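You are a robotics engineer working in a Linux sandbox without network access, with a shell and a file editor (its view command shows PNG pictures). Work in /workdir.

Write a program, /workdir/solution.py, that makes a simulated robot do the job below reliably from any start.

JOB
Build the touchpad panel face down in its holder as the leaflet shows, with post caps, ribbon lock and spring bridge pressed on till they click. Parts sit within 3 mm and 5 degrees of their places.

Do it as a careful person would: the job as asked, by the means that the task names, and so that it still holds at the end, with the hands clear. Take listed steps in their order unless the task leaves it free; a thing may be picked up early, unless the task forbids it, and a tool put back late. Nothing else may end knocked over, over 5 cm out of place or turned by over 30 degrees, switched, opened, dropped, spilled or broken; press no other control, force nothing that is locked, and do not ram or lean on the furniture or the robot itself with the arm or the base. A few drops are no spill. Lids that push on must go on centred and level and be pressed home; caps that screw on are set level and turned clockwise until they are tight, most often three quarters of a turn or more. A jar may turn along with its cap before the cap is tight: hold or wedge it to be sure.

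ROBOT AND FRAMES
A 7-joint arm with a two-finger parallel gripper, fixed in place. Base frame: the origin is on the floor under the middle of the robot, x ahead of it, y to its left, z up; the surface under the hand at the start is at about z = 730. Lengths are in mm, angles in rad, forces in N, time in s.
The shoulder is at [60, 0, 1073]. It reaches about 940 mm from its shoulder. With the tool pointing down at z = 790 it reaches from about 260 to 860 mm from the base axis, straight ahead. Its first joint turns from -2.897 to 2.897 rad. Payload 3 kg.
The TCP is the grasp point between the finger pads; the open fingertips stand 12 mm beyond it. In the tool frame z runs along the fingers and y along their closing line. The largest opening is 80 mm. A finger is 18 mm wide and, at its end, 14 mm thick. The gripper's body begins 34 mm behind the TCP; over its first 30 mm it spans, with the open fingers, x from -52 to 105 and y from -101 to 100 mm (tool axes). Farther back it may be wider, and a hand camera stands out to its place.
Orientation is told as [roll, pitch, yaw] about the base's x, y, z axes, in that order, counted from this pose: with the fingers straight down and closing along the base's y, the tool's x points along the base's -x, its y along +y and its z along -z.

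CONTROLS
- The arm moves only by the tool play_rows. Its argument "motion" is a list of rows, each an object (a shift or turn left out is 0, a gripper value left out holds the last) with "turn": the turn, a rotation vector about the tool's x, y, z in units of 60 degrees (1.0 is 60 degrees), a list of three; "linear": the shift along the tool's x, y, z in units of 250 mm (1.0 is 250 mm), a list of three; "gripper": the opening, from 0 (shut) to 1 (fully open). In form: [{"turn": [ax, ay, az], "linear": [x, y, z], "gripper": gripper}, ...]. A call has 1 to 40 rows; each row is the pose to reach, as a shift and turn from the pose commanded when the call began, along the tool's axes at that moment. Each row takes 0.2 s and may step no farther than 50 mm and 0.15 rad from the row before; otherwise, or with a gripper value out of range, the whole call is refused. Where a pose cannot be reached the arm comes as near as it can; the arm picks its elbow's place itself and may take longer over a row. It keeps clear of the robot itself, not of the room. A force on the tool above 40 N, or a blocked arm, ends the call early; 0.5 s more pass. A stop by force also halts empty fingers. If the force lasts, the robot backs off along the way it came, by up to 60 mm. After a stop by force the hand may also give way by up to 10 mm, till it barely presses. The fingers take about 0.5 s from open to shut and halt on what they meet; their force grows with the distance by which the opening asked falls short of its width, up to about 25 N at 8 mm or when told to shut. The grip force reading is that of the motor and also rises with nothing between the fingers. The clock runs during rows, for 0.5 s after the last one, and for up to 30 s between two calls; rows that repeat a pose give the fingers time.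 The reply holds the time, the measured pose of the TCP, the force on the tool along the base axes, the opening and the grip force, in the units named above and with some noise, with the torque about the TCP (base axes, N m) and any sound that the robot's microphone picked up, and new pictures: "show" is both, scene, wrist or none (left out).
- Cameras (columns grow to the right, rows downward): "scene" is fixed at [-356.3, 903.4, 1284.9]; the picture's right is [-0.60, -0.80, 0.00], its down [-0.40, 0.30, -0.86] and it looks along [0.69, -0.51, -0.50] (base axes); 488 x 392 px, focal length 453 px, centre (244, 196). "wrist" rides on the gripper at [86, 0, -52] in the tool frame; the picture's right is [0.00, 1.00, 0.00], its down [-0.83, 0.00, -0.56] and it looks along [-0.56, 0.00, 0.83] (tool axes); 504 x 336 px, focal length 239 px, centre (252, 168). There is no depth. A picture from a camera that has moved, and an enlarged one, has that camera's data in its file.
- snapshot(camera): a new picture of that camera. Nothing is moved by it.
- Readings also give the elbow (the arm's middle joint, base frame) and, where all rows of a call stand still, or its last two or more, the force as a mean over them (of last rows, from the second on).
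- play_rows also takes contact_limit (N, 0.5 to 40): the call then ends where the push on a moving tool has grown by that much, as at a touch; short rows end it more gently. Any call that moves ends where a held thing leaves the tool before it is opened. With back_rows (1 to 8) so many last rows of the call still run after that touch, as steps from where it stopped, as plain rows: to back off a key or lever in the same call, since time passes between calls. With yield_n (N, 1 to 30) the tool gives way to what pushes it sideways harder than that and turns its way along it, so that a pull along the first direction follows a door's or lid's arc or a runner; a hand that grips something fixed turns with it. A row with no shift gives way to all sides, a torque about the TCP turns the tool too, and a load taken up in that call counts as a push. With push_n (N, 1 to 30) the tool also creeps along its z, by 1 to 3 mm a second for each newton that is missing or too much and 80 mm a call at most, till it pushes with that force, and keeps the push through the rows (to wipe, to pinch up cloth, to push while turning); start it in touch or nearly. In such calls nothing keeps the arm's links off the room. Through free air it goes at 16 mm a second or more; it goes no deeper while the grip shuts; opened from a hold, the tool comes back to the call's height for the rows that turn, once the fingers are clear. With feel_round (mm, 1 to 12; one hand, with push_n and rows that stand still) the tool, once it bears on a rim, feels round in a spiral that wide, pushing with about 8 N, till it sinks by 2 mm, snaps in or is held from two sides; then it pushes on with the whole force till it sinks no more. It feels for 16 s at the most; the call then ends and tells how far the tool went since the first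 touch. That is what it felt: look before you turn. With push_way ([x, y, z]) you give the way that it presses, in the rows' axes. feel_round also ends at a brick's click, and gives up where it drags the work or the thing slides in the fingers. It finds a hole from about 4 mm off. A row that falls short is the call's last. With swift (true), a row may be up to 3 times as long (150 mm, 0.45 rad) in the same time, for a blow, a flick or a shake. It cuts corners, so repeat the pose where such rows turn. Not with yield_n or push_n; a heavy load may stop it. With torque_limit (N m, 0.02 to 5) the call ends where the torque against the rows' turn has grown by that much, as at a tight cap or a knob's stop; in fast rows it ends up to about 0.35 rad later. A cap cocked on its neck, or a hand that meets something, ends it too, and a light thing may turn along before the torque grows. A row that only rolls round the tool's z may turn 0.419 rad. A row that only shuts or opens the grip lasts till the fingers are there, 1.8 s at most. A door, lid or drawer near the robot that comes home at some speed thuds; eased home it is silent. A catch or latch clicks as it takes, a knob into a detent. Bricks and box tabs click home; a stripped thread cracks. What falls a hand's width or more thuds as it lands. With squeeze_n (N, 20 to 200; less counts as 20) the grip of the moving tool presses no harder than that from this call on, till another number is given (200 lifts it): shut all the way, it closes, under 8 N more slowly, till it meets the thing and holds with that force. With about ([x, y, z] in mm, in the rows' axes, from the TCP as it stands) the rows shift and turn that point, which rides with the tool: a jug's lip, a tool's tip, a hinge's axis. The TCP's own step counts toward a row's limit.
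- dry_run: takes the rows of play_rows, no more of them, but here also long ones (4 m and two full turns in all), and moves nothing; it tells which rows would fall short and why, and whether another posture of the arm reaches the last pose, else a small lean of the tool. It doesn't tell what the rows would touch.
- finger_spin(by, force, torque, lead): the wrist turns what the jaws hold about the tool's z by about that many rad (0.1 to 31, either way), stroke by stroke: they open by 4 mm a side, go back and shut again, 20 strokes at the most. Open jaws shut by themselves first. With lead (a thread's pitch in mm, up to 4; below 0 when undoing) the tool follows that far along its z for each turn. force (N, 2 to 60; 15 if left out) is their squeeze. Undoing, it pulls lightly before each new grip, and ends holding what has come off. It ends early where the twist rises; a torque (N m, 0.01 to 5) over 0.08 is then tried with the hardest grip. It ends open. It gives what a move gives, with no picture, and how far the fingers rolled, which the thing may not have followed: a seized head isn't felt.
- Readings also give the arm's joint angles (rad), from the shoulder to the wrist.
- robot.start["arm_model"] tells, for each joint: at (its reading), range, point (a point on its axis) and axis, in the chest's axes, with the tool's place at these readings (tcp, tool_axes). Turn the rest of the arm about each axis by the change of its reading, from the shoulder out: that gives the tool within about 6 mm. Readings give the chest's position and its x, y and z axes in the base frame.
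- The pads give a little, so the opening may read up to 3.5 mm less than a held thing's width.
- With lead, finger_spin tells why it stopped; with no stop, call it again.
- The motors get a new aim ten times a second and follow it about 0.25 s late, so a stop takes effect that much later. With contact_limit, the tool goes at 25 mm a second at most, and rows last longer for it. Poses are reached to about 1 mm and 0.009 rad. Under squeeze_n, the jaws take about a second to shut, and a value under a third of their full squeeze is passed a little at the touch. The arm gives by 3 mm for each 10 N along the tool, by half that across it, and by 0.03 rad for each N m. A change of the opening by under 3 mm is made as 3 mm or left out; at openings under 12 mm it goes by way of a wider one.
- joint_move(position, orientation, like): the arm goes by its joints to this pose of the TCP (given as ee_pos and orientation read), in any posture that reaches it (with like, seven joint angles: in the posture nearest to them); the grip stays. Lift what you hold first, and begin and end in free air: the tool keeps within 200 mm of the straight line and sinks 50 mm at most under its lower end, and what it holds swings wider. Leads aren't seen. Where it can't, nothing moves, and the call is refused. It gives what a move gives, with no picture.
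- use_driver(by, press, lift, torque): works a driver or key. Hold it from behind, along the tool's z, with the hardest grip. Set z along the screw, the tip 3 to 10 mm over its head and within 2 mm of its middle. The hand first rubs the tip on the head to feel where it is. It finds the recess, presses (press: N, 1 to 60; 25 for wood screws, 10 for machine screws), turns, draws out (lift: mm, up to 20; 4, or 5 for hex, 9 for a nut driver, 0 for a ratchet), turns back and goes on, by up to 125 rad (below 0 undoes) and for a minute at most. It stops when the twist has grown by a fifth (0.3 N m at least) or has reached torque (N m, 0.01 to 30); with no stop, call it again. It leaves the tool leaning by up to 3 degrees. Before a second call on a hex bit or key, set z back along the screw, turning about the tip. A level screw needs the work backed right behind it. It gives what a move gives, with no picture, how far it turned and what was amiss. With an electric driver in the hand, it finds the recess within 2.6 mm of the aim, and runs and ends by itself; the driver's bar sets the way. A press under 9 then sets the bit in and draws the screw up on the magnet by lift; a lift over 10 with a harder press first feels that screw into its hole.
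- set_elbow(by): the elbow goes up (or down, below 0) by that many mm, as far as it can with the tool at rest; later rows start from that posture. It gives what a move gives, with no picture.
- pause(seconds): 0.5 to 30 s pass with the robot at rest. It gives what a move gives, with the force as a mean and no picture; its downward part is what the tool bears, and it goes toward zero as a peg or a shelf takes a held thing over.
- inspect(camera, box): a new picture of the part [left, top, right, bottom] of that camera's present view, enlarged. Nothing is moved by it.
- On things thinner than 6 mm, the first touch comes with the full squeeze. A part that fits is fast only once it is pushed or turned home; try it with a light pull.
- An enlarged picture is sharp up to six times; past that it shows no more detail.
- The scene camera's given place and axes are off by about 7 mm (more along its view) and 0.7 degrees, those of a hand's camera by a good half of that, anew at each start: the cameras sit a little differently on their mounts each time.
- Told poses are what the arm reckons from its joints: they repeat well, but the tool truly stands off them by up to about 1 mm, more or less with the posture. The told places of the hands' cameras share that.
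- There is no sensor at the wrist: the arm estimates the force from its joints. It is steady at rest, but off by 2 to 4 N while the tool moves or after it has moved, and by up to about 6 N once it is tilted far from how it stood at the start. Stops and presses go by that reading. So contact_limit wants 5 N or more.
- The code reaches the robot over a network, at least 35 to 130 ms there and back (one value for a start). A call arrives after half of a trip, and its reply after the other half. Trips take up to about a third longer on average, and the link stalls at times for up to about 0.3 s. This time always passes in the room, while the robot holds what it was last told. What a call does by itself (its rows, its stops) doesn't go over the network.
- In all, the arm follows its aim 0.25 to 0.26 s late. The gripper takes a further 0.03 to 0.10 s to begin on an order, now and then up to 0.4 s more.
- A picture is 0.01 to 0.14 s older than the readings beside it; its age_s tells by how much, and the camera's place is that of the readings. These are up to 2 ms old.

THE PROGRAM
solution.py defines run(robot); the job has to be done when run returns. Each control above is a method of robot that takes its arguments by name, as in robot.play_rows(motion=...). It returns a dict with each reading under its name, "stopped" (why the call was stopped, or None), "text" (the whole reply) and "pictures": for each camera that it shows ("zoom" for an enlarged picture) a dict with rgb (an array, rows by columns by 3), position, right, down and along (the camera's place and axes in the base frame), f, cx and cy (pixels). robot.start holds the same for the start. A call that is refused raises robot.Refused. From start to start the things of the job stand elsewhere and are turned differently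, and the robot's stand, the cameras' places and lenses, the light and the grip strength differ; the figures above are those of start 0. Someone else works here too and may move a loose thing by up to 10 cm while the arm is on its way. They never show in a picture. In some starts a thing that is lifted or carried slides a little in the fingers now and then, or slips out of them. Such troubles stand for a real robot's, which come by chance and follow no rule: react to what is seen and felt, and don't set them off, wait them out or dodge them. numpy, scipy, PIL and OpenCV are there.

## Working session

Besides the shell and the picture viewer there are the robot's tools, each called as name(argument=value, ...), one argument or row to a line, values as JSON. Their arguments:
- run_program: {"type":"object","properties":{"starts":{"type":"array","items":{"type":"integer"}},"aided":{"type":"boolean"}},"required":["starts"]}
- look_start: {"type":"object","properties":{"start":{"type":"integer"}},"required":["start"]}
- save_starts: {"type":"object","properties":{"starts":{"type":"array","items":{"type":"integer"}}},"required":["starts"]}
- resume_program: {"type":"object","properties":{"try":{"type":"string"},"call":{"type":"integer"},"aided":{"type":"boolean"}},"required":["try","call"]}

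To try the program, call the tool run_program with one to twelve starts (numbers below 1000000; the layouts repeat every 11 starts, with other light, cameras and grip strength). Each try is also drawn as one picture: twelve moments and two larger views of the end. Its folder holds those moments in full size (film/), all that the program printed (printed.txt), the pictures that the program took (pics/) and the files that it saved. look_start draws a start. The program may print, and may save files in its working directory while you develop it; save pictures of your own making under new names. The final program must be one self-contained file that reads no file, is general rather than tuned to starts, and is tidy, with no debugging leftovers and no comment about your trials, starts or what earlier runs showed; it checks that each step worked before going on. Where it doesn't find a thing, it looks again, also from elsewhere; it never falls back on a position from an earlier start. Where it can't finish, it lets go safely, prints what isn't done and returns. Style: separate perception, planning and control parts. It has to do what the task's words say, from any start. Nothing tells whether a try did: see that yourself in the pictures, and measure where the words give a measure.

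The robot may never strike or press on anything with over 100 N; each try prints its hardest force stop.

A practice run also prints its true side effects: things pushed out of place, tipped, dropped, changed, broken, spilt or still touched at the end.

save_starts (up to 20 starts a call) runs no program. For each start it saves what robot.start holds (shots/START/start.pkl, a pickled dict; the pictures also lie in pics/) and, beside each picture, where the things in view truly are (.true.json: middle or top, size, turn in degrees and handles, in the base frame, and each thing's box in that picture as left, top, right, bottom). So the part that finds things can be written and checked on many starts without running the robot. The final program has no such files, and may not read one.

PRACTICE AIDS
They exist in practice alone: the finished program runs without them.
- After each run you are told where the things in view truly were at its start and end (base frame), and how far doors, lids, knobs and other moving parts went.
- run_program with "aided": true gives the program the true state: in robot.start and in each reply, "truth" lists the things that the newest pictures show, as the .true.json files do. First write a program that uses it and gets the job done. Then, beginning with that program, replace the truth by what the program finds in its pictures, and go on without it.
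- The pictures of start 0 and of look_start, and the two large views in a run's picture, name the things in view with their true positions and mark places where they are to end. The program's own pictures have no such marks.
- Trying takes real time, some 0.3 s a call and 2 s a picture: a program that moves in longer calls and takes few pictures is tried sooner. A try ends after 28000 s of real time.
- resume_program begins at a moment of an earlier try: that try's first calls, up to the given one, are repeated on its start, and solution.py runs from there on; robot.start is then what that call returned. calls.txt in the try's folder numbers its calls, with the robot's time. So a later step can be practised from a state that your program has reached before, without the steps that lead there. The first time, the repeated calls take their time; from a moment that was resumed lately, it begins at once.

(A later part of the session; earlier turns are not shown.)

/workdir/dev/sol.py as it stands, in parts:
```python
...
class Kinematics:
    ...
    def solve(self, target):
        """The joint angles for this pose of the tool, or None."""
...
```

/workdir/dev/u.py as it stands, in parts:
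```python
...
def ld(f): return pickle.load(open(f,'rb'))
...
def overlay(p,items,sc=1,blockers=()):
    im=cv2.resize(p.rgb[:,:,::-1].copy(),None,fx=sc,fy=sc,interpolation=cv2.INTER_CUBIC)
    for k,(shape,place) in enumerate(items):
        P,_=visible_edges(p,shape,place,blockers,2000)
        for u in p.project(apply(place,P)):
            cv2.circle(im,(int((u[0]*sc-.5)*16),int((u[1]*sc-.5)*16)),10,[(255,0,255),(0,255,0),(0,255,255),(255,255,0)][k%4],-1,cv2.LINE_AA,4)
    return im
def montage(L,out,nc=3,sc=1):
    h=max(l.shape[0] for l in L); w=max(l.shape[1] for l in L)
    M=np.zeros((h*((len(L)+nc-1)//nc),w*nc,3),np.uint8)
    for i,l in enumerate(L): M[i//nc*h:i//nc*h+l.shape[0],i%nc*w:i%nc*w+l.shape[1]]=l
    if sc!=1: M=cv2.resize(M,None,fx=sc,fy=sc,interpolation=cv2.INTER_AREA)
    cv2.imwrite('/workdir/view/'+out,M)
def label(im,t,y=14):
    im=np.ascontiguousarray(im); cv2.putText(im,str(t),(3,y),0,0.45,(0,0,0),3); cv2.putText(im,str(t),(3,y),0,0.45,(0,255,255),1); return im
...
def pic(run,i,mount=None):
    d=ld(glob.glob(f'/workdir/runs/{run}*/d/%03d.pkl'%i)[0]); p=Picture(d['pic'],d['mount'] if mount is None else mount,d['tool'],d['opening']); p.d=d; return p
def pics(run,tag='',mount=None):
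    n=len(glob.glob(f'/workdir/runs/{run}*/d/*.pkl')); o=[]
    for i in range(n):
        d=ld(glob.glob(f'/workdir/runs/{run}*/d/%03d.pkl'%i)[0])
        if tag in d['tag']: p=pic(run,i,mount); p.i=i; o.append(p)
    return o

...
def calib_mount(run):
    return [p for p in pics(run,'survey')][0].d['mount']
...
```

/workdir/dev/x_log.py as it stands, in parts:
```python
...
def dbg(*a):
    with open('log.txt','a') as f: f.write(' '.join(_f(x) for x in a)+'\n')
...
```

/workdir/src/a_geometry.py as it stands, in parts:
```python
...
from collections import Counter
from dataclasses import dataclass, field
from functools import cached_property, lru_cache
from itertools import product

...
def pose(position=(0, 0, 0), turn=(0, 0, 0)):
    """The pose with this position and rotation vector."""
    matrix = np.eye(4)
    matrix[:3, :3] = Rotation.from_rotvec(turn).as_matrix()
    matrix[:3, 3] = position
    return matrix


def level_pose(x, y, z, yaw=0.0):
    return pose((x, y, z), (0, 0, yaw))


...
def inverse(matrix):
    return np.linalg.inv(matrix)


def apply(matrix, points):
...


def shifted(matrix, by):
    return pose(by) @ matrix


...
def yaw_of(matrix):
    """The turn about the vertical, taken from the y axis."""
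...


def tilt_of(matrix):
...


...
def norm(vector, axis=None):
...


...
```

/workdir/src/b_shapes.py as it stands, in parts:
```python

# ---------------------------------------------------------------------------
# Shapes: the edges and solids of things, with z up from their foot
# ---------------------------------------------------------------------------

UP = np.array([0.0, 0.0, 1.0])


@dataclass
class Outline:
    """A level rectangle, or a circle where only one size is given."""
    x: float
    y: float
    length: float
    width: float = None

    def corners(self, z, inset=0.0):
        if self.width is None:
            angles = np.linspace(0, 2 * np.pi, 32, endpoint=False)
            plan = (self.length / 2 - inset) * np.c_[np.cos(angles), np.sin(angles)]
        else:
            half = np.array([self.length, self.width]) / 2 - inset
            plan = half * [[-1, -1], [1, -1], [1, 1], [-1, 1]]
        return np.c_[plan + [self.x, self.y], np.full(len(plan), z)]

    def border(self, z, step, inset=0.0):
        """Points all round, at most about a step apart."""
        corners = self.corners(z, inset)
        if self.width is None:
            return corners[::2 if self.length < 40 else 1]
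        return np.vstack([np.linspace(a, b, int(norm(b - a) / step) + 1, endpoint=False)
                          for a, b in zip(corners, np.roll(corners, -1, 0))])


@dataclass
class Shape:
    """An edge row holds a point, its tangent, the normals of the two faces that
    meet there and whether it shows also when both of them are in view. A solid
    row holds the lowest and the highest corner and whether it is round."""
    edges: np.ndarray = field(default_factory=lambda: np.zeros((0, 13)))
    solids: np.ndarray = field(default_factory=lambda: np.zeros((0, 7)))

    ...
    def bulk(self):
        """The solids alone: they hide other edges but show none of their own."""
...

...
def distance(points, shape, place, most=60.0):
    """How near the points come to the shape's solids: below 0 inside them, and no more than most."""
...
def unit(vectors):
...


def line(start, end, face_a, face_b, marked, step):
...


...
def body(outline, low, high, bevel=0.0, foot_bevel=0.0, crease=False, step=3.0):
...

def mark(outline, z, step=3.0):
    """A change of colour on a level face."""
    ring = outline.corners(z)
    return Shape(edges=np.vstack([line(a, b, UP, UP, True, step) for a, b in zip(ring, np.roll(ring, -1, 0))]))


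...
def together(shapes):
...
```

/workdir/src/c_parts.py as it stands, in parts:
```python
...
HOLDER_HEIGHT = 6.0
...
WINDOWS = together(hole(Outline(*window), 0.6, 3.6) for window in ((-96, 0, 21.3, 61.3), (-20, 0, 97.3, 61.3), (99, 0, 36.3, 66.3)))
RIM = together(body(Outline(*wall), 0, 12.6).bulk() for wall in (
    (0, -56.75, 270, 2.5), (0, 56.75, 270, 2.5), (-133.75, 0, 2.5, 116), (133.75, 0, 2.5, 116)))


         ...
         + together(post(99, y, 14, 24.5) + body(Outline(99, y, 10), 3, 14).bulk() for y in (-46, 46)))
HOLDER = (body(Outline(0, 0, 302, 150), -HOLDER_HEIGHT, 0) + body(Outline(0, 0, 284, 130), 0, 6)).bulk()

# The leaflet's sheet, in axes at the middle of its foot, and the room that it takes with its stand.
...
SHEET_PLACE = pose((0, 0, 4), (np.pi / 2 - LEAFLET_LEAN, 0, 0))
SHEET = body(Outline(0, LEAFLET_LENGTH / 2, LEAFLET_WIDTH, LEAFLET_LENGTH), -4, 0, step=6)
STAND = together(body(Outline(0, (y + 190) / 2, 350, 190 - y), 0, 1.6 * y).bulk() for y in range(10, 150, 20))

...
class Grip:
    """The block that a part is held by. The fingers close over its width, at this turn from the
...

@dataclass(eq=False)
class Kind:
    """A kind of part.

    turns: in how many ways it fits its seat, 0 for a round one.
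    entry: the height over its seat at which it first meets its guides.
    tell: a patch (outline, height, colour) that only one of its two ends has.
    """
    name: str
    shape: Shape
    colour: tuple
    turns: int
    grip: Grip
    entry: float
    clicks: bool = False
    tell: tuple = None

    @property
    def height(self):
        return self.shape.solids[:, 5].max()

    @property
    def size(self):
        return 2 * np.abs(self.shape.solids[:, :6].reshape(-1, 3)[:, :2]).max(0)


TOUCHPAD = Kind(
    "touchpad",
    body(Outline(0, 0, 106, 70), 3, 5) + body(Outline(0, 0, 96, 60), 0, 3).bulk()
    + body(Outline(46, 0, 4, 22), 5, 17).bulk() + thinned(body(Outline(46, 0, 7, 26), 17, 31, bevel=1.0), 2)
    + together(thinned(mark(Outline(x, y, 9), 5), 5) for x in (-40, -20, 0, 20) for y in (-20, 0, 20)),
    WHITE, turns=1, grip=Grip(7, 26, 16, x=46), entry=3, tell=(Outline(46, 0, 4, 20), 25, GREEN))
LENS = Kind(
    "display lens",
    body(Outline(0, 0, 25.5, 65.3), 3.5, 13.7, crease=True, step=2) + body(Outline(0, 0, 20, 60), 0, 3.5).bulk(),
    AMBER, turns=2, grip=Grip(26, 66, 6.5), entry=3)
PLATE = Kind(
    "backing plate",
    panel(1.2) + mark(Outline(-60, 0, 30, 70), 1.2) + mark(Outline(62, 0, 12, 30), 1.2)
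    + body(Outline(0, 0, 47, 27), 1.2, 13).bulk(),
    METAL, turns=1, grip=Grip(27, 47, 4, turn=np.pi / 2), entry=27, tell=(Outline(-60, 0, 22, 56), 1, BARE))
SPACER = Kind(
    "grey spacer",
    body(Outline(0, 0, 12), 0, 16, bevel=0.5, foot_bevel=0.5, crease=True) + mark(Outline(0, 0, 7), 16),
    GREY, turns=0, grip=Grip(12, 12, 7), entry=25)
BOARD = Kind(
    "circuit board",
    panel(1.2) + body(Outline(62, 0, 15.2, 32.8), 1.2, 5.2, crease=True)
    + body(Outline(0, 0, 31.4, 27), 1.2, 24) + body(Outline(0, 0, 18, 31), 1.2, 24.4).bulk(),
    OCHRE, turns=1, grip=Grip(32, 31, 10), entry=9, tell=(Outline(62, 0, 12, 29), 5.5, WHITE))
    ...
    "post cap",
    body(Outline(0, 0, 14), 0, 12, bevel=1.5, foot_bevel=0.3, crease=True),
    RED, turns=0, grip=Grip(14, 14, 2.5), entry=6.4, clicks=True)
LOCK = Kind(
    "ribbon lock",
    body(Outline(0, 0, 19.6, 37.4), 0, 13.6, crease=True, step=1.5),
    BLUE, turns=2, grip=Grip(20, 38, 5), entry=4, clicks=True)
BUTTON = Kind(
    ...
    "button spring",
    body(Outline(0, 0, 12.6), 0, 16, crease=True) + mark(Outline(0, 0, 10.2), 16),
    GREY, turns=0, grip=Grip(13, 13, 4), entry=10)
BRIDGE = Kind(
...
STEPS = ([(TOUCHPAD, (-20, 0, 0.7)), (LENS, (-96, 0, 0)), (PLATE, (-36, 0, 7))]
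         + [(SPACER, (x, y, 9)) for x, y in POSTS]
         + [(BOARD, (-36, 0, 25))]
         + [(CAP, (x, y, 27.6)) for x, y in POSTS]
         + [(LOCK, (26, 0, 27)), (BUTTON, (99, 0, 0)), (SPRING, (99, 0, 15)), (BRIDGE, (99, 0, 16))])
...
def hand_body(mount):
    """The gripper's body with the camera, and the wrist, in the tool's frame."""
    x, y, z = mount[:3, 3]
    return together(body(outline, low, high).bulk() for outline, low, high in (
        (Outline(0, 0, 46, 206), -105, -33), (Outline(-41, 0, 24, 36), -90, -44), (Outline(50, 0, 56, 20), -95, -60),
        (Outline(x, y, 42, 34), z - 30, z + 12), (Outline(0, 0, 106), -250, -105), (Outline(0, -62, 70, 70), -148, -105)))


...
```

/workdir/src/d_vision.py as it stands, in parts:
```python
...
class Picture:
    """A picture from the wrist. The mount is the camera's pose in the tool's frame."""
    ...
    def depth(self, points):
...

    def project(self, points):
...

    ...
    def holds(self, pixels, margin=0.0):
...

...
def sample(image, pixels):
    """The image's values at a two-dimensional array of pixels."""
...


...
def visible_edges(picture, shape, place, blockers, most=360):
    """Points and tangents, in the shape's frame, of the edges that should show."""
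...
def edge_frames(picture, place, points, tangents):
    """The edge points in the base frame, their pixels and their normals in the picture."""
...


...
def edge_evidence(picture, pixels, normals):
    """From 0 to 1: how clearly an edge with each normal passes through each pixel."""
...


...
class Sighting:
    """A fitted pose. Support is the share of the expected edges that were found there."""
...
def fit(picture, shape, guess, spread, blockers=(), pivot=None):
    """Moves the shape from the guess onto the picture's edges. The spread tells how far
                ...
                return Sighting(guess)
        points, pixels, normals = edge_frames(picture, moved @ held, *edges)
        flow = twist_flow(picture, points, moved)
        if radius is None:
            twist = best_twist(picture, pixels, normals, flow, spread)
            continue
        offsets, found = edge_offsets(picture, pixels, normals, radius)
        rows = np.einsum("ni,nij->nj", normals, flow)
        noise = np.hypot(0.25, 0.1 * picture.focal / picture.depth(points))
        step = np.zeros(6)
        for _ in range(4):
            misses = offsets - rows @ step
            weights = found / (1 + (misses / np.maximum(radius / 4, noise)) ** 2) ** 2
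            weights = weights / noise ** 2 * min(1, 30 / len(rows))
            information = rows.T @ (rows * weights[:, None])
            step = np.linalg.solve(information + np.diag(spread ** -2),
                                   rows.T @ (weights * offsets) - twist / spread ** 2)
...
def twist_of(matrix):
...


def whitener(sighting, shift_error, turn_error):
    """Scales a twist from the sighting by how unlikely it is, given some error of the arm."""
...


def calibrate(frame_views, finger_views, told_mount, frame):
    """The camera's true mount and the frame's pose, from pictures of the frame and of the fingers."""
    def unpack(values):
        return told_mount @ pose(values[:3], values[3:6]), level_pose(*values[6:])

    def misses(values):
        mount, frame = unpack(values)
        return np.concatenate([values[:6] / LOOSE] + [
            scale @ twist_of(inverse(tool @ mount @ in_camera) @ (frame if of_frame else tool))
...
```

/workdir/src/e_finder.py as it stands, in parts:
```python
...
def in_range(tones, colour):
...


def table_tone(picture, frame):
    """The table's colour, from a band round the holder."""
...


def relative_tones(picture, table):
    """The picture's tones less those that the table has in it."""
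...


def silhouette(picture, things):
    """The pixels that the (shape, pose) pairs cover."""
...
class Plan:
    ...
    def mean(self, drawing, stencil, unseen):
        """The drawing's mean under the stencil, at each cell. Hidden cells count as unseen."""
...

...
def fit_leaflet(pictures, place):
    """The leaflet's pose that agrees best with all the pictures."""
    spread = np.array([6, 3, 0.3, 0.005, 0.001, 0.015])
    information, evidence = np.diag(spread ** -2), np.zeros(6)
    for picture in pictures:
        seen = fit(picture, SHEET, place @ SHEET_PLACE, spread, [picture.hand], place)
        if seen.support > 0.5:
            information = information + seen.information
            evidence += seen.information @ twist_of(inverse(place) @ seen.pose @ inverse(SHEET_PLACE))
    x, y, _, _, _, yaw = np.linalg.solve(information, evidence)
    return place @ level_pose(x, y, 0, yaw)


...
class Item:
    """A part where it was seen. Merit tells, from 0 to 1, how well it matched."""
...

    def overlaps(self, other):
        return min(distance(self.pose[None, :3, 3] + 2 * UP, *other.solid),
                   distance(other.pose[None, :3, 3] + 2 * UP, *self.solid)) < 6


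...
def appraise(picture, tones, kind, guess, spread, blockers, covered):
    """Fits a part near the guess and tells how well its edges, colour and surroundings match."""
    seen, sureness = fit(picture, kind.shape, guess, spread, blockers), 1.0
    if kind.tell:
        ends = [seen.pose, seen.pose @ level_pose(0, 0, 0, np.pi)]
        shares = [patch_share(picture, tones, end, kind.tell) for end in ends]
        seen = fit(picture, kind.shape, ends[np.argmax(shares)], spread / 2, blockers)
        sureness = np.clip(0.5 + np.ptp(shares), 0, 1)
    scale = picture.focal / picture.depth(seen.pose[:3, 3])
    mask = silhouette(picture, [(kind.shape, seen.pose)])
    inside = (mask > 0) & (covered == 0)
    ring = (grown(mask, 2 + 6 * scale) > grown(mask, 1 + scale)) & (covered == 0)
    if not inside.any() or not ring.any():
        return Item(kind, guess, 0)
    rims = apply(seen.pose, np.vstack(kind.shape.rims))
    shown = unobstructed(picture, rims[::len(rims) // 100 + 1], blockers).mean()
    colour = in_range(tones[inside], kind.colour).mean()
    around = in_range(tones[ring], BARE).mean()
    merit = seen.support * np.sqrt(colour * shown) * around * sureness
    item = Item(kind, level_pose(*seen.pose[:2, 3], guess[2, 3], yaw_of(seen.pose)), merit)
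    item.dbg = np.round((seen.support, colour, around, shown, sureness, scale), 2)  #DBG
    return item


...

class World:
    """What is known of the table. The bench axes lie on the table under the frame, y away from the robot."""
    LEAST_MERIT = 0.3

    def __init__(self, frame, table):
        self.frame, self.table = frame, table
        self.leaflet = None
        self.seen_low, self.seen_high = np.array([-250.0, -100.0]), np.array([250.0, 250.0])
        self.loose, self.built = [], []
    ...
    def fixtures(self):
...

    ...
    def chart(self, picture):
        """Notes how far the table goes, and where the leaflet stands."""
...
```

View /workdir/view/a.png

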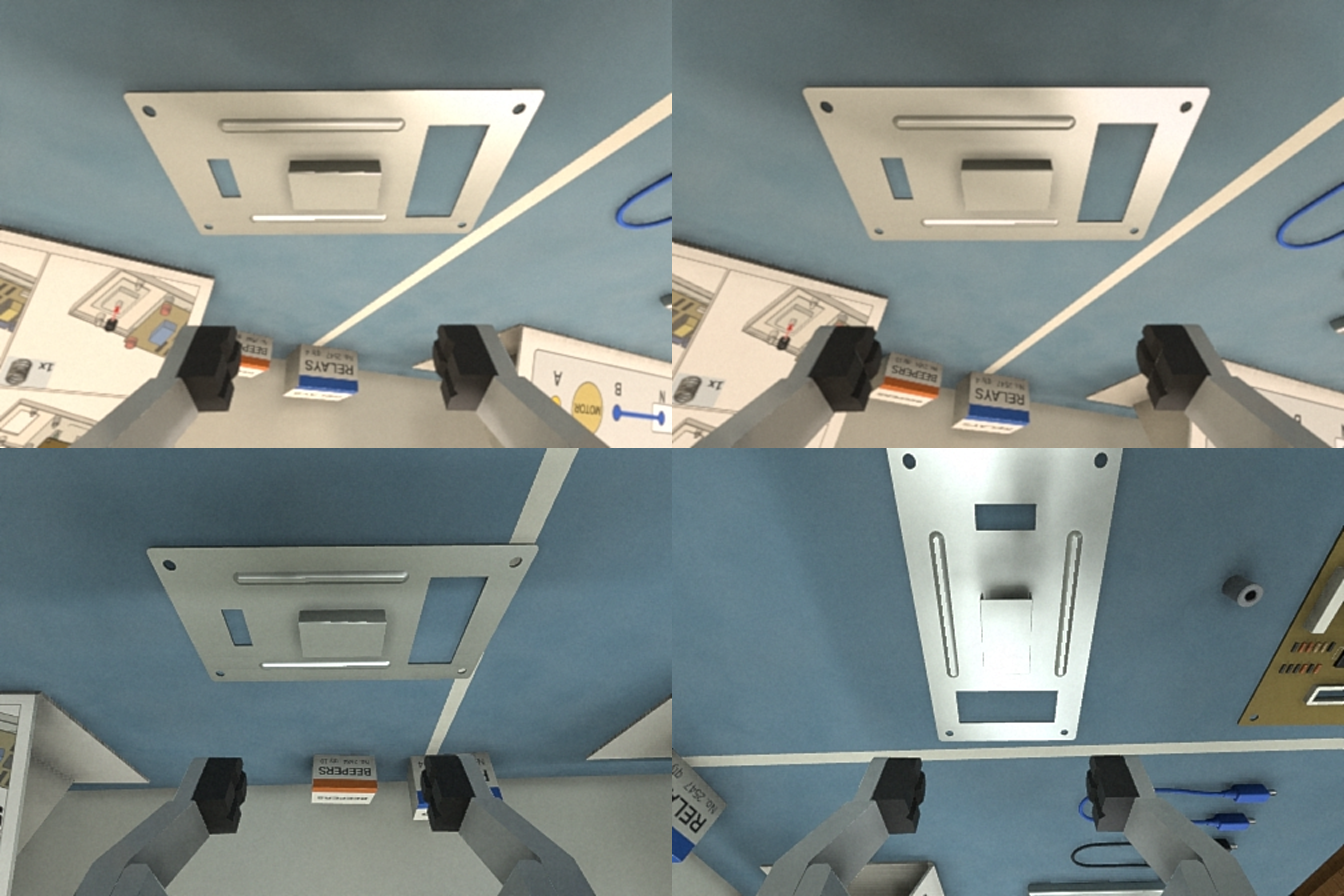

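```bash
cd /workdir; cp -r src dev/src_017; python3 - <<'E'
import re
def sub(f,a,b,n=1):
    s=open(f).read(); assert s.count(a)>=1,(f,a); open(f,'w').write(s.replace(a,b,n))
sub('src/a_geometry.py','from dataclasses import dataclass, field','from dataclasses import dataclass, field, replace')
sub('src/a_geometry.py','from itertools import product','from itertools import islice, product')
sub('src/b_shapes.py','''def mark(outline, z, step=3.0):
    """A change of colour on a level face."""
    ring = outline.corners(z)
    return Shape(edges=np.vstack([line(a, b, UP, UP, True, step) for a, b in zip(ring, np.roll(ring, -1, 0))]))
''','''def mark(outline, z, step=3.0, face=UP):
    """A change of colour on a level face."""
    ring = outline.corners(z)
    return Shape(edges=np.vstack([line(a, b, face, face, True, step) for a, b in zip(ring, np.roll(ring, -1, 0))]))


def groove(outline, z):
    """A line round an upright wall."""
    ring = outline.corners(z)
    ends = [(a, b, unit(np.cross(b - a, UP))) for a, b in zip(ring, np.roll(ring, -1, 0))]
    return Shape(edges=np.vstack([line(a, b, outward, outward, True, 3.0) for a, b, outward in ends]))
''')
f='src/c_parts.py'
sub(f,'''HOLDER = (body(Outline(0, 0, 302, 150), -HOLDER_HEIGHT, 0) + body(Outline(0, 0, 284, 130), 0, 6)).bulk()
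''','''
# The holder's base and border, and the frame's floor round the button's window.
HOLDER = blocks(((0, 0, 302, 150), -HOLDER_HEIGHT, 0), ((0, -61.5, 284, 7), 0, 6), ((0, 61.5, 284, 7), 0, 6),
                ((-138.5, 0, 7, 130), 0, 6), ((138.5, 0, 7, 130), 0, 6), ((-27, 0, 216, 116), 0, 3.6),
                ((126, 0, 18, 116), 0, 3.6), ((99, -45.5, 36, 25), 0, 3.6), ((99, 45.5, 36, 25), 0, 3.6))
''')
sub(f,'''RIM = together(body(Outline(*wall), 0, 12.6).bulk() for wall in (
    (0, -56.75, 270, 2.5), (0, 56.75, 270, 2.5), (-133.75, 0, 2.5, 116), (133.75, 0, 2.5, 116)))
''','''RIM = blocks(((0, -56.75, 270, 2.5), 0, 12.6), ((0, 56.75, 270, 2.5), 0, 12.6),
             ((-133.75, 0, 2.5, 116), 0, 12.6), ((133.75, 0, 2.5, 116), 0, 12.6))
COMPONENTS = blocks(((-58.5, 12, 21, 9), 1.2, 17.5), ((-59.5, -11, 16), 1.2, 7), ((-25, 40, 43, 15), 1.2, 14),
                    ((32.5, 0.5, 14, 23), 1.2, 4.5), ((-6.5, -42, 36, 7), 1.2, 8.7))
''')
sub(f,'''STAND = together(body(Outline(0, (y + 190) / 2, 350, 190 - y), 0, 1.6 * y).bulk() for y in range(10, 150, 20))''',
'''STAND = blocks(*(((0, (y + 190) / 2, 350, 190 - y), 0, 1.6 * y) for y in range(10, 150, 20)))''')
sub(f,'''    return together(body(outline, low, high).bulk() for outline, low, high in (
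        (Outline(0, 0, 46, 206), -105, -33), (Outline(-41, 0, 24, 36), -90, -44), (Outline(50, 0, 56, 20), -95, -60),
        (Outline(x, y, 42, 34), z - 30, z + 12), (Outline(0, 0, 106), -250, -105), (Outline(0, -62, 70, 70), -148, -105)))
''','''    return blocks(((0, 0, 46, 206), -105, -33), ((-41, 0, 24, 36), -90, -44), ((50, 0, 56, 20), -95, -60),
                  ((x, y, 42, 34), z - 30, z + 12), ((0, 0, 106), -250, -105), ((0, -62, 70, 70), -148, -105))
''')
open('src/b_shapes.py','a').write('''

def blocks(*prisms):
    """Solids without edges, each given by its outline's numbers, its bottom and its top."""
    return together(body(Outline(*outline), low, high).bulk() for outline, low, high in prisms)

''')
sub(f,'''    tell: a patch (outline, height, colour) that only one of its two ends has.
    """''','''    tell: a patch (outline, height, colour) that only one of its two ends has.
    falls: the turns about its y axis in which it may come to lie, besides upright.
    lie, upright: for a kind that stands for a fallen part, its pose on a level and its true kind.
    """''')
sub(f,'''    tell: tuple = None

    @property
    def height(self):
        return self.shape.solids[:, 5].max()

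    @property
    def size(self):
        return 2 * np.abs(self.shape.solids[:, :6].reshape(-1, 3)[:, :2]).max(0)
''','''    tell: tuple = None
    falls: tuple = ()
    lie: np.ndarray = field(default_factory=pose)
    upright: "Kind" = None

    @cached_property
    def corners(self):
        return apply(self.lie, self.shape.solids[:, :6].reshape(-1, 3))

    @property
    def height(self):
        return self.corners[:, 2].max()

    @property
    def size(self):
        return 2 * np.abs(self.corners[:, :2]).max(0)

    @cached_property
    def lies(self):
        """This kind upright and fallen. A fallen part is gripped along the axis that it has turned about."""
        kinds = [self]
        for turn in self.falls:
            lie = pose(turn=(0, turn, 0)) @ pose((0, 0, -self.height / 2))
            length, width, height = np.ptp(apply(lie, self.corners), axis=0)
            kinds.append(replace(self, lie=shifted(lie, height / 2 * UP), upright=self, falls=(),
                                 turns=1 if turn < np.pi else self.turns,
                                 grip=Grip(width, length, max(height / 2 - 6, 2.5), turn=np.pi / 2)))
        return kinds
''')
sub(f,'''

TOUCHPAD = Kind(''','''

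ON_SIDE, UPSIDE_DOWN = np.pi / 2, np.pi

TOUCHPAD = Kind(''')
sub(f,'''crease=True, step=2) + body(Outline(0, 0, 20, 60), 0, 3.5).bulk(),
    AMBER, turns=2, grip=Grip(26, 66, 6.5), entry=3)''','''crease=True, step=2) + body(Outline(0, 0, 20, 60), 0, 3.5).bulk()
    + mark(Outline(0, 0, 20, 60), 0, 2, -UP),
    AMBER, turns=2, grip=Grip(26, 66, 6.5), entry=3, falls=(ON_SIDE, UPSIDE_DOWN))''')
sub(f,'''crease=True) + mark(Outline(0, 0, 7), 16),
    GREY, turns=0, grip=Grip(12, 12, 7), entry=25)''','''crease=True)
    + mark(Outline(0, 0, 7), 16) + mark(Outline(0, 0, 7), 0, face=-UP),
    GREY, turns=0, grip=Grip(12, 12, 7), entry=25, falls=(ON_SIDE,))''')
sub(f,'''1.2, 5.2, crease=True)
''','''1.2, 5.2, crease=True) + COMPONENTS
''')
sub(f,'''foot_bevel=0.3, crease=True),
    RED, turns=0, grip=Grip(14, 14, 2.5), entry=6.4, clicks=True)''','''foot_bevel=0.3, crease=True)
    + groove(Outline(0, 0, 14), 8.5) + mark(Outline(0, 0, 5.5), 0, face=-UP),
    RED, turns=0, grip=Grip(14, 14, 2.5), entry=6.4, clicks=True, falls=(ON_SIDE, UPSIDE_DOWN))''')
sub(f,'''crease=True, step=1.5),
    BLUE, turns=2, grip=Grip(20, 38, 5), entry=4, clicks=True)''','''crease=True, step=1.5) + mark(Outline(0, 0, 15.6, 33.4), 0, 1.5, -UP),
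    BLUE, turns=2, grip=Grip(20, 38, 5), entry=4, clicks=True, falls=(ON_SIDE, UPSIDE_DOWN))''')
sub(f,'''crease=True) + mark(Outline(0, 0, 10.2), 16),
    GREY, turns=0, grip=Grip(13, 13, 4), entry=10)''','''crease=True)
    + mark(Outline(0, 0, 10.2), 16) + mark(Outline(0, 0, 10.2), 0, face=-UP),
    GREY, turns=0, grip=Grip(13, 13, 4), entry=10, falls=(ON_SIDE,))''')

f='src/d_vision.py'
sub(f,'''    @property
    def eye(self):''','''    def reduced(self, factor):
        """The picture with fewer pixels, where the factor is under 1."""
        factor = min(factor, 1)
        rgb = cv2.resize(self.rgb, None, fx=factor, fy=factor, interpolation=cv2.INTER_AREA)
        raw = {"rgb": rgb, "f": factor * self.focal, "cx": factor * self.centre[0], "cy": factor * self.centre[1]}
        return Picture(raw, inverse(self.tool) @ self.camera, self.tool, self.opening)

    def scale(self, point):
        """Pixels to the mm at this point."""
        return self.focal / self.depth(point)

    @property
    def eye(self):''')
sub(f,'0.1 * picture.focal / picture.depth(points)','0.1 * picture.scale(points)')
sub(f,'''def calibrate(''','''def fit_together(pictures, shape, guess, spread, blockers=(), pivot=None):
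    """The pose that agrees best with all the pictures, with the support in all of them."""
    pivot = guess if pivot is None else pivot
    sightings = [fit(picture, shape, guess, spread, [*blockers, picture.hand], pivot) for picture in pictures]
    information, evidence = np.diag(np.asarray(spread, float) ** -2), np.zeros(6)
    for seen in sightings:
        if seen.support > 0.4:
            scale = whitener(seen, 0.3, 0.001)
            information = information + scale.T @ scale
            evidence += scale.T @ scale @ twist_of(inverse(pivot) @ seen.pose @ inverse(guess) @ pivot)
    twist = np.linalg.solve(information, evidence)
    count = sum(seen.count for seen in sightings)
    support = sum(seen.support * seen.count for seen in sightings) / max(count, 1)
    return Sighting(pivot @ pose(twist[:3], twist[3:]) @ inverse(pivot) @ guess, support, count)


def calibrate(''')
f='src/e_finder.py'
s=open(f).read(); a=s.index('    spread = np.array([6, 3, 0.3'); b=s.index('@dataclass(eq=False)\nclass Item')
s=s[:a]+'''    seen = fit_together(pictures, SHEET, place @ SHEET_PLACE, (6, 3, 0.3, 0.005, 0.001, 0.015), pivot=place)
    fitted = seen.pose @ inverse(SHEET_PLACE)
    return level_pose(*fitted[:2, 3], place[2, 3], yaw_of(fitted))


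'''+s[b:]
open(f,'w').write(s)
sub(f,'''    def overlaps(self, other):
        return min(distance(self.pose[None, :3, 3] + 2 * UP, *other.solid),
                   distance(other.pose[None, :3, 3] + 2 * UP, *self.solid)) < 6
''','''    @property
    def base(self):
        """The axes at the middle of what is now its underside."""
        return self.pose @ inverse(self.kind.lie)

    @property
    def middle(self):
        return self.base @ pose(self.kind.height / 2 * UP)

    def overlaps(self, other):
        return any(np.all(np.abs(apply(inverse(a.base), b.base[:3, 3])[:2]) < a.kind.size / 2 + 3)
                   for a, b in ((self, other), (other, self)))
''')
sub(f,'scale = picture.focal / picture.depth(seen.pose[:3, 3])','scale = picture.scale(seen.pose[:3, 3])')
sub(f,'''class World:''','''# ---------------------------------------------------------------------------
# Perception: finding a part that fell, which may lie any way up and on anything
# ---------------------------------------------------------------------------

def support_heights(points, things, lowest):
    """The top of the highest solid under each point."""
    heights = np.full(len(points), lowest)
    for shape, place in things:
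        local = apply(inverse(place), points)
        for solid in shape.solids:
            over = np.all((local[:, :2] > solid[:2]) & (local[:, :2] < solid[3:5]), axis=1)
            heights[over] = np.maximum(heights[over], place[2, 3] + solid[5])
    return heights


def scan(picture, kind, spots, blockers):
    """Tries the kind at each of the spots, turned every way. Gives the best turn and its score for each."""
    yaws = np.linspace(0, 2 * np.pi / kind.turns, 32 // kind.turns, endpoint=False) if kind.turns else np.zeros(1)
    scores = np.zeros((len(yaws), len(spots)))
    for row, yaw in zip(scores, yaws):
        place = level_pose(*spots.mean(0), yaw) @ kind.lie
        edges = visible_edges(picture, kind.shape, place, (), 60)
        if len(edges[0]) > 10:
            points, _, normals = edge_frames(picture, place, *edges)
            row[:] = edge_evidence(picture, picture.project(spots[:, None] + (points - spots.mean(0))), normals).mean(1)
    return yaws[scores.argmax(0)], scores.max(0)


def settle_on(pictures, item, slack, blockers):
    """Fits the item to the pictures in all six ways, from coarse to fine. The slack is a share of its size."""
    kind = item.kind
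    span = np.sqrt(kind.size.prod())
    for pixels, share in ((35, 1.0), (70, 0.6), (200, 0.3)):
        views = [picture.reduced(pixels / span / picture.scale(item.pose[:3, 3])) for picture in pictures]
        spread = share * np.array([slack * span, slack * span, slack * span + 2, 0.15, 0.15, 0.15 if kind.turns else 1e-4])
        seen = fit_together(views, kind.shape, item.pose, spread, blockers, item.middle)
        item = Item(kind, seen.pose)
    return item, seen


class World:''')
open(f,'a').write('''
    def guess_fallen(self, picture, kind, near, reach, most):
        """Rough poses of an unaccounted part near a point: the best few for each way that it may lie."""
        span = np.sqrt(kind.size.prod())
        picture = picture.reduced(30 / span / picture.scale(near))
        step = 1.3 / picture.scale(near)
        ticks = np.arange(-reach, reach + step, step)
        spots = near + np.array(list(product(ticks, ticks, [0])))
        spots[:, 2] = support_heights(spots, [(HOLDER, self.frame)] + [item.solid for item in self.built], self.table_z)
        known = [item.solid for item in self.loose + self.built if item.kind.colour == kind.colour] + [picture.hand]
        key = in_range(relative_tones(picture, self.table), kind.colour) * (1 - silhouette(picture, known))
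        pixels = picture.project(spots + kind.height / 2 * UP)
        colour = sample(cv2.blur(key, (9, 9)), pixels[:, None])[:, 0] * picture.holds(pixels)
        spots, colour = spots[colour > 0.25], colour[colour > 0.25]
        guesses = []
        for lying in kind.lies if len(spots) else ():
            yaws, scores = scan(picture, lying, spots, ())
            scores *= np.sqrt(colour)
            for _ in range(most):
                best = scores.argmax()
                if scores[best] > 0.1:
                    guesses += [Item(lying, level_pose(*spots[best], yaws[best] + end) @ lying.lie, scores[best])
                                for end in ((0, np.pi) if lying.turns == 1 else (0,))]
                scores[norm(spots - spots[best], 1) < span / 3] = 0
        return guesses

    def weigh(self, pictures, guess, slack):
        """Fits a guess to the pictures. Its merit grows with the edges found and with its colour."""
        blockers = self.fixtures() + [item.solid for item in self.loose]
        item, seen = settle_on(pictures, guess, slack, blockers)
        colours = []
        for picture in pictures:
            inside = silhouette(picture, [item.solid]) > silhouette(picture, [picture.hand])
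            colours += list(in_range(relative_tones(picture, self.table)[inside], item.kind.colour))
        colour = np.mean(colours) if colours else 0
        item.merit = seen.support * np.sqrt(colour) * seen.count / (seen.count + 12 * len(pictures))
        item.dbg = round(seen.support, 2), seen.count, round(float(colour), 2)  #DBG
        return item
''')
E
cd dev; cat > m5.py <<'E'
from u import *
from k10 import world_of
cases=ld('cases.pkl'); KN={k.name:k for k,_ in STEPS}
def world_for(c,p):
    r=c['run']; m=calib_mount(r); F=c['frame']; sv=pics(r,'survey')[0]; o=pic(r,sv.i-6,m)
    w=World(F,table_tone(o,F)); w.chart(o)
    for n,(k,seat) in enumerate(STEPS):
        if n<c['first']: w.built.append(Item(k,F@pose(seat)))
    return w
def truth_err(it,t):
    return '%.1f %.1f %.1f tilt %.0f/%d'%(*(it.middle[:3,3]-t['centre']),np.degrees(tilt_of(it.pose)),t['tilt'])
if __name__=='__main__':
  L=[]
  for c in cases:
    if not re.search(sys.argv[1],c['name']) or len(c['near'])<2: continue
    P=[pic(c['run'],i) for i in c['near']]; w=world_for(c,P[0]); k=KN[c['name']]; t=c['t']; t0=time.time()
    near=np.array(t['centre'])+[2,-2,0]
    G=w.guess_fallen(P[0],k,near,8+k.size.max()/8,1); R=sorted([w.weigh(P,g,.1) for g in G],key=lambda i:-i.merit)
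    if not R: print(c['run'][-2:],k.name,'none'); continue
    b=R[0]; print(c['run'][-2:],k.name[-6:],truth_err(b,t),[(round(float(np.degrees(tilt_of(i.pose)))),round(float(i.merit),2),i.dbg[1]) for i in R[:3]],'%.1fs'%(time.time()-t0))
    for p in P:
        u=p.project(np.array(t['centre'])); h=int(60*max(1,k.size.max()/22)); L.append(label(cv2.resize(cv2.getRectSubPix(overlay(p,[b.solid]),(2*h,2*h),tuple(map(float,u))),(150,150)),f"{c['run'][-2:]} {t['tilt']}"))
  montage(L[:70],'a.png',10)
E
python3 m5.py cap
```

```text
34 st cap -0.7 0.4 -1.6 tilt 178/180 [(178, 0.77, 178), (9, 0.6, 178), (87, 0.43, 154)] 0.8s
34 st cap -0.7 1.1 -1.9 tilt 91/90 [(91, 0.67, 180), (88, 0.46, 157), (5, 0.33, 178)] 0.8s
34 st cap -0.2 0.2 -0.7 tilt 0/0 [(0, 0.76, 179), (90, 0.47, 179), (179, 0.44, 179)] 0.8s
34 st cap -0.5 0.7 -1.1 tilt 90/90 [(90, 0.63, 161), (91, 0.46, 158), (5, 0.39, 147)] 0.8s
37 st cap 0.6 -0.2 -1.7 tilt 178/180 [(178, 0.77, 178), (10, 0.55, 174), (88, 0.49, 155)] 0.8s
37 st cap -0.3 0.2 -0.8 tilt 0/0 [(0, 0.61, 144), (93, 0.36, 110), (92, 0.36, 135)] 0.7s
37 st cap -0.2 -0.2 -0.9 tilt 1/0 [(1, 0.74, 179), (88, 0.44, 179), (178, 0.43, 179)] 0.8s
37 st cap -0.1 -0.0 -1.5 tilt 90/90 [(90, 0.66, 136), (5, 0.45, 178), (95, 0.44, 147)] 0.8s
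38 st cap -0.7 -0.4 -1.6 tilt 1/0 [(1, 0.76, 178), (84, 0.39, 156), (169, 0.38, 178)] 0.8s
38 st cap -0.5 -1.0 -1.8 tilt 1/0 [(1, 0.77, 179), (91, 0.46, 180), (89, 0.44, 155)] 0.7s
38 st cap -0.0 -0.2 -2.3 tilt 91/90 [(91, 0.62, 179), (93, 0.51, 156), (171, 0.39, 179)] 0.7s
38 st cap -0.6 -0.1 -2.2 tilt 91/90 [(91, 0.64, 178), (87, 0.46, 156), (3, 0.37, 178)] 0.7s
40 st cap -4.0 4.2 -8.0 tilt 3/0 [(3, 0.27, 51), (82, 0.22, 86), (82, 0.19, 92)] 0.6s
40 st cap -0.8 -0.3 -1.2 tilt 2/0 [(2, 0.72, 178), (89, 0.48, 179), (91, 0.42, 153)] 0.7s
40 st cap -1.0 0.3 -1.9 tilt 90/90 [(90, 0.59, 164), (92, 0.46, 166), (3, 0.4, 178)] 0.7s
40 st cap -0.7 0.4 -1.8 tilt 90/90 [(90, 0.61, 144), (82, 0.38, 130), (7, 0.38, 145)] 0.7s
41 st cap 4.4 0.8 -4.0 tilt 9/90 [(9, 0.23, 84), (86, 0.23, 77), (87, 0.15, 105)] 0.6s
41 st cap 0.0 0.4 -0.9 tilt 179/180 [(179, 0.7, 170), (9, 0.53, 169), (92, 0.37, 145)] 0.7s
41 st cap -0.2 0.5 -0.1 tilt 1/0 [(1, 0.79, 179), (90, 0.48, 179), (92, 0.45, 154)] 0.7s
41 st cap 0.4 0.7 -1.0 tilt 90/90 [(90, 0.65, 166), (92, 0.49, 168), (176, 0.36, 178)] 0.7s
42 st cap -0.4 0.2 -2.0 tilt 178/180 [(178, 0.75, 178), (10, 0.54, 175), (88, 0.45, 155)] 0.7s
42 st cap 0.1 0.2 -1.8 tilt 89/90 [(89, 0.63, 133), (94, 0.46, 148), (4, 0.28, 149)] 0.6s
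42 st cap -0.1 -0.1 -1.3 tilt 89/90 [(89, 0.56, 137), (93, 0.53, 153), (5, 0.34, 160)] 0.7s
42 st cap -0.8 1.9 -3.6 tilt 174/72 [(174, 0.38, 144), (6, 0.37, 156), (92, 0.37, 128)] 0.7s
43 st cap -0.1 1.0 -1.7 tilt 91/90 [(91, 0.66, 179), (92, 0.48, 155), (2, 0.36, 178)] 0.8s
43 st cap -0.2 1.0 -1.6 tilt 91/90 [(91, 0.64, 179), (90, 0.46, 156), (4, 0.38, 178)] 0.8s
43 st cap -0.3 0.6 -1.1 tilt 2/0 [(2, 0.76, 179), (89, 0.41, 168), (174, 0.38, 177)] 0.9s
43 st cap -0.2 0.3 -0.9 tilt 1/0 [(1, 0.76, 178), (89, 0.44, 155), (179, 0.44, 178)] 1.1s
44 st cap -0.2 -0.6 -2.0 tilt 90/90 [(90, 0.67, 155), (3, 0.48, 178), (93, 0.48, 178)] 1.0s
44 st cap -0.6 -0.5 -1.5 tilt 1/0 [(1, 0.76, 178), (92, 0.46, 152), (179, 0.43, 178)] 1.0s
44 st cap 0.3 -0.3 -1.8 tilt 90/90 [(90, 0.66, 168), (92, 0.45, 164), (5, 0.4, 178)] 1.1s
45 st cap 0.2 0.4 -1.9 tilt 178/180 [(178, 0.72, 168), (9, 0.55, 169), (88, 0.48, 154)] 1.0s
45 st cap -0.1 0.1 -2.3 tilt 179/180 [(179, 0.61, 179), (9, 0.48, 173), (89, 0.25, 104)] 0.9s
45 st cap -0.4 0.3 -1.2 tilt 1/0 [(1, 0.74, 178), (91, 0.47, 152), (90, 0.46, 179)] 1.1s
45 st cap 0.1 0.7 -2.5 tilt 89/90 [(89, 0.61, 154), (92, 0.44, 156), (7, 0.34, 163)] 1.0s
46 st cap 0.8 -0.5 -1.0 tilt 90/90 [(90, 0.62, 166), (80, 0.59, 171), (1, 0.42, 179)] 1.3s
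46 st cap 3.4 0.5 -6.1 tilt 172/90 [(172, 0.28, 83), (83, 0.24, 60), (95, 0.17, 76)] 1.1s
46 st cap 0.6 -0.3 -1.7 tilt 179/180 [(179, 0.74, 178), (9, 0.57, 175), (89, 0.44, 155)] 1.0s
46 st cap 0.4 -0.2 -1.5 tilt 179/180 [(179, 0.77, 178), (8, 0.6, 175), (85, 0.44, 155)] 0.9s
```

```bash
cd /workdir/dev; python3 m5.py "lock|spring$|spacer|lens"; python3 m5.py "door|bridge|touch"
```

```text
34 n lock -0.5 -0.1 0.4 tilt 178/180 [(178, 0.82, 316), (4, 0.74, 251), (89, 0.55, 316)] 1.5s
34 spring -0.4 0.7 -1.2 tilt 88/90 [(88, 0.49, 191), (95, 0.44, 160), (9, 0.31, 190)] 1.0s
35 y lens 0.6 1.8 -5.0 tilt 2/0 [(2, 0.51, 283), (164, 0.49, 353), (100, 0.39, 291)] 1.6s
35 n lock -0.7 -0.5 -0.7 tilt 165/166 [(165, 0.62, 316), (7, 0.54, 226), (102, 0.34, 195)] 1.2s
37 n lock 2.0 1.3 -1.3 tilt 82/112 [(82, 0.55, 240), (102, 0.51, 299), (14, 0.46, 159)] 1.3s
37 spring -0.4 -0.7 -0.4 tilt 2/0 [(2, 0.66, 191), (88, 0.4, 175), (88, 0.32, 143)] 0.8s
38 n lock -0.3 -0.8 -1.6 tilt 1/0 [(1, 0.73, 197), (174, 0.45, 280), (90, 0.45, 175)] 1.1s
38 spring -0.9 -0.4 -2.4 tilt 1/0 [(1, 0.68, 191), (87, 0.43, 192), (93, 0.43, 160)] 1.0s
40 n lock -1.2 -0.1 -1.1 tilt 2/0 [(2, 0.74, 226), (175, 0.48, 316), (87, 0.45, 226)] 1.4s
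40 spring -0.7 -0.5 -1.8 tilt 0/0 [(0, 0.62, 190), (90, 0.41, 191), (90, 0.4, 160)] 0.9s
41 n lock -0.9 -0.6 0.8 tilt 177/180 [(177, 0.69, 269), (1, 0.63, 232), (86, 0.41, 175)] 1.3s
41 spring -5.8 0.9 -4.2 tilt 17/90 [(17, 0.44, 147), (94, 0.35, 98), (93, 0.26, 124)] 0.8s
42 spacer 0.1 -0.5 -0.4 tilt 1/0 [(1, 0.68, 224), (99, 0.27, 192), (89, 0.27, 157)] 0.9s
42 spacer -0.4 -0.0 -1.2 tilt 89/90 [(89, 0.66, 176), (90, 0.65, 176), (4, 0.16, 216)] 0.8s
42 spacer -0.4 -0.6 -0.5 tilt 1/0 [(1, 0.72, 224), (92, 0.24, 158), (90, 0.19, 189)] 0.8s
42 spacer 0.4 -0.9 -0.3 tilt 1/0 [(1, 0.71, 224), (96, 0.26, 157), (89, 0.22, 191)] 0.8s
42 n lock 0.0 -0.2 -0.9 tilt 1/0 [(1, 0.9, 264), (178, 0.54, 316), (89, 0.47, 290)] 1.3s
42 spring 0.0 0.3 -1.6 tilt 0/0 [(0, 0.61, 191), (89, 0.44, 160), (89, 0.4, 190)] 0.9s
43 n lock -0.0 0.4 -0.2 tilt 1/0 [(1, 0.84, 264), (91, 0.48, 290), (173, 0.43, 316)] 1.4s
43 spring 0.4 0.9 -1.6 tilt 1/0 [(1, 0.66, 190), (92, 0.42, 175), (88, 0.39, 175)] 0.9s
44 n lock -0.8 -1.1 -0.5 tilt 17/23 [(17, 0.6, 250), (160, 0.56, 299), (86, 0.46, 167)] 1.2s
44 spring -0.5 -0.3 -1.5 tilt 1/0 [(1, 0.66, 160), (89, 0.29, 84), (91, 0.23, 92)] 0.7s
45 n lock -0.1 -0.3 -1.3 tilt 1/0 [(1, 0.89, 264), (180, 0.52, 316), (90, 0.44, 290)] 1.4s
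45 spring -0.7 -0.2 -1.7 tilt 1/0 [(1, 0.68, 190), (90, 0.52, 191), (94, 0.47, 160)] 0.9s
46 n lock 0.2 -0.0 -0.2 tilt 1/0 [(1, 0.85, 225), (178, 0.47, 277), (85, 0.38, 169)] 1.2s
34 button -0.1 0.6 0.1 tilt 3/3 [(3, 0.78, 382)] 0.5s
34 bridge -19.1 17.6 -0.3 tilt 10/170 [(10, 0.32, 227)] 0.4s
35 uchpad 25.5 17.2 -9.8 tilt 10/22 [(10, 0.16, 404), (9, 0.15, 343)] 0.8s
35 bridge -0.9 -0.5 -1.3 tilt 0/0 [(0, 0.67, 310)] 0.5s
37 button 0.4 0.0 0.2 tilt 0/0 [(0, 0.73, 392)] 0.5s
37 bridge 1.1 0.8 -1.3 tilt 17/19 [(17, 0.67, 267)] 0.5s
38 button -0.2 -0.3 -1.1 tilt 8/8 [(8, 0.63, 393)] 0.5s
38 bridge 16.7 17.4 -7.7 tilt 16/78 [(16, 0.29, 220)] 0.4s
40 button -8.6 -4.2 16.5 tilt 17/138 [(17, 0.21, 386)] 0.5s
40 bridge -0.3 0.5 -1.5 tilt 0/0 [(0, 0.79, 288)] 0.5s
41 button 0.0 0.0 -0.0 tilt 10/10 [(10, 0.72, 393)] 0.6s
41 bridge 0.1 0.6 -0.2 tilt 1/0 [(1, 0.73, 279)] 0.5s
42 button -7.0 -11.4 -7.6 tilt 4/10 [(4, 0.14, 292)] 0.4s
42 bridge 0.0 0.0 -1.2 tilt 0/0 [(0, 0.68, 279)] 0.5s
43 button -0.3 0.2 -0.2 tilt 0/0 [(0, 0.75, 390)] 0.6s
43 bridge -0.0 0.1 -0.6 tilt 1/0 [(1, 0.73, 276)] 0.5s
44 button 0.1 0.2 -0.5 tilt 0/0 [(0, 0.7, 392)] 0.5s
44 bridge -17.8 14.7 0.7 tilt 7/0 [(7, 0.32, 225)] 0.4s
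45 button -0.5 0.9 -1.1 tilt 0/0 [(0, 0.76, 393)] 0.6s
45 bridge -0.8 -0.0 -2.0 tilt 0/0 [(0, 0.74, 272)] 0.5s
46 button 0.9 -0.2 0.8 tilt 0/0 [(0, 0.67, 393)] 0.5s
46 bridge 0.2 2.4 -7.0 tilt 7/180 [(7, 0.35, 236)] 0.5s
```

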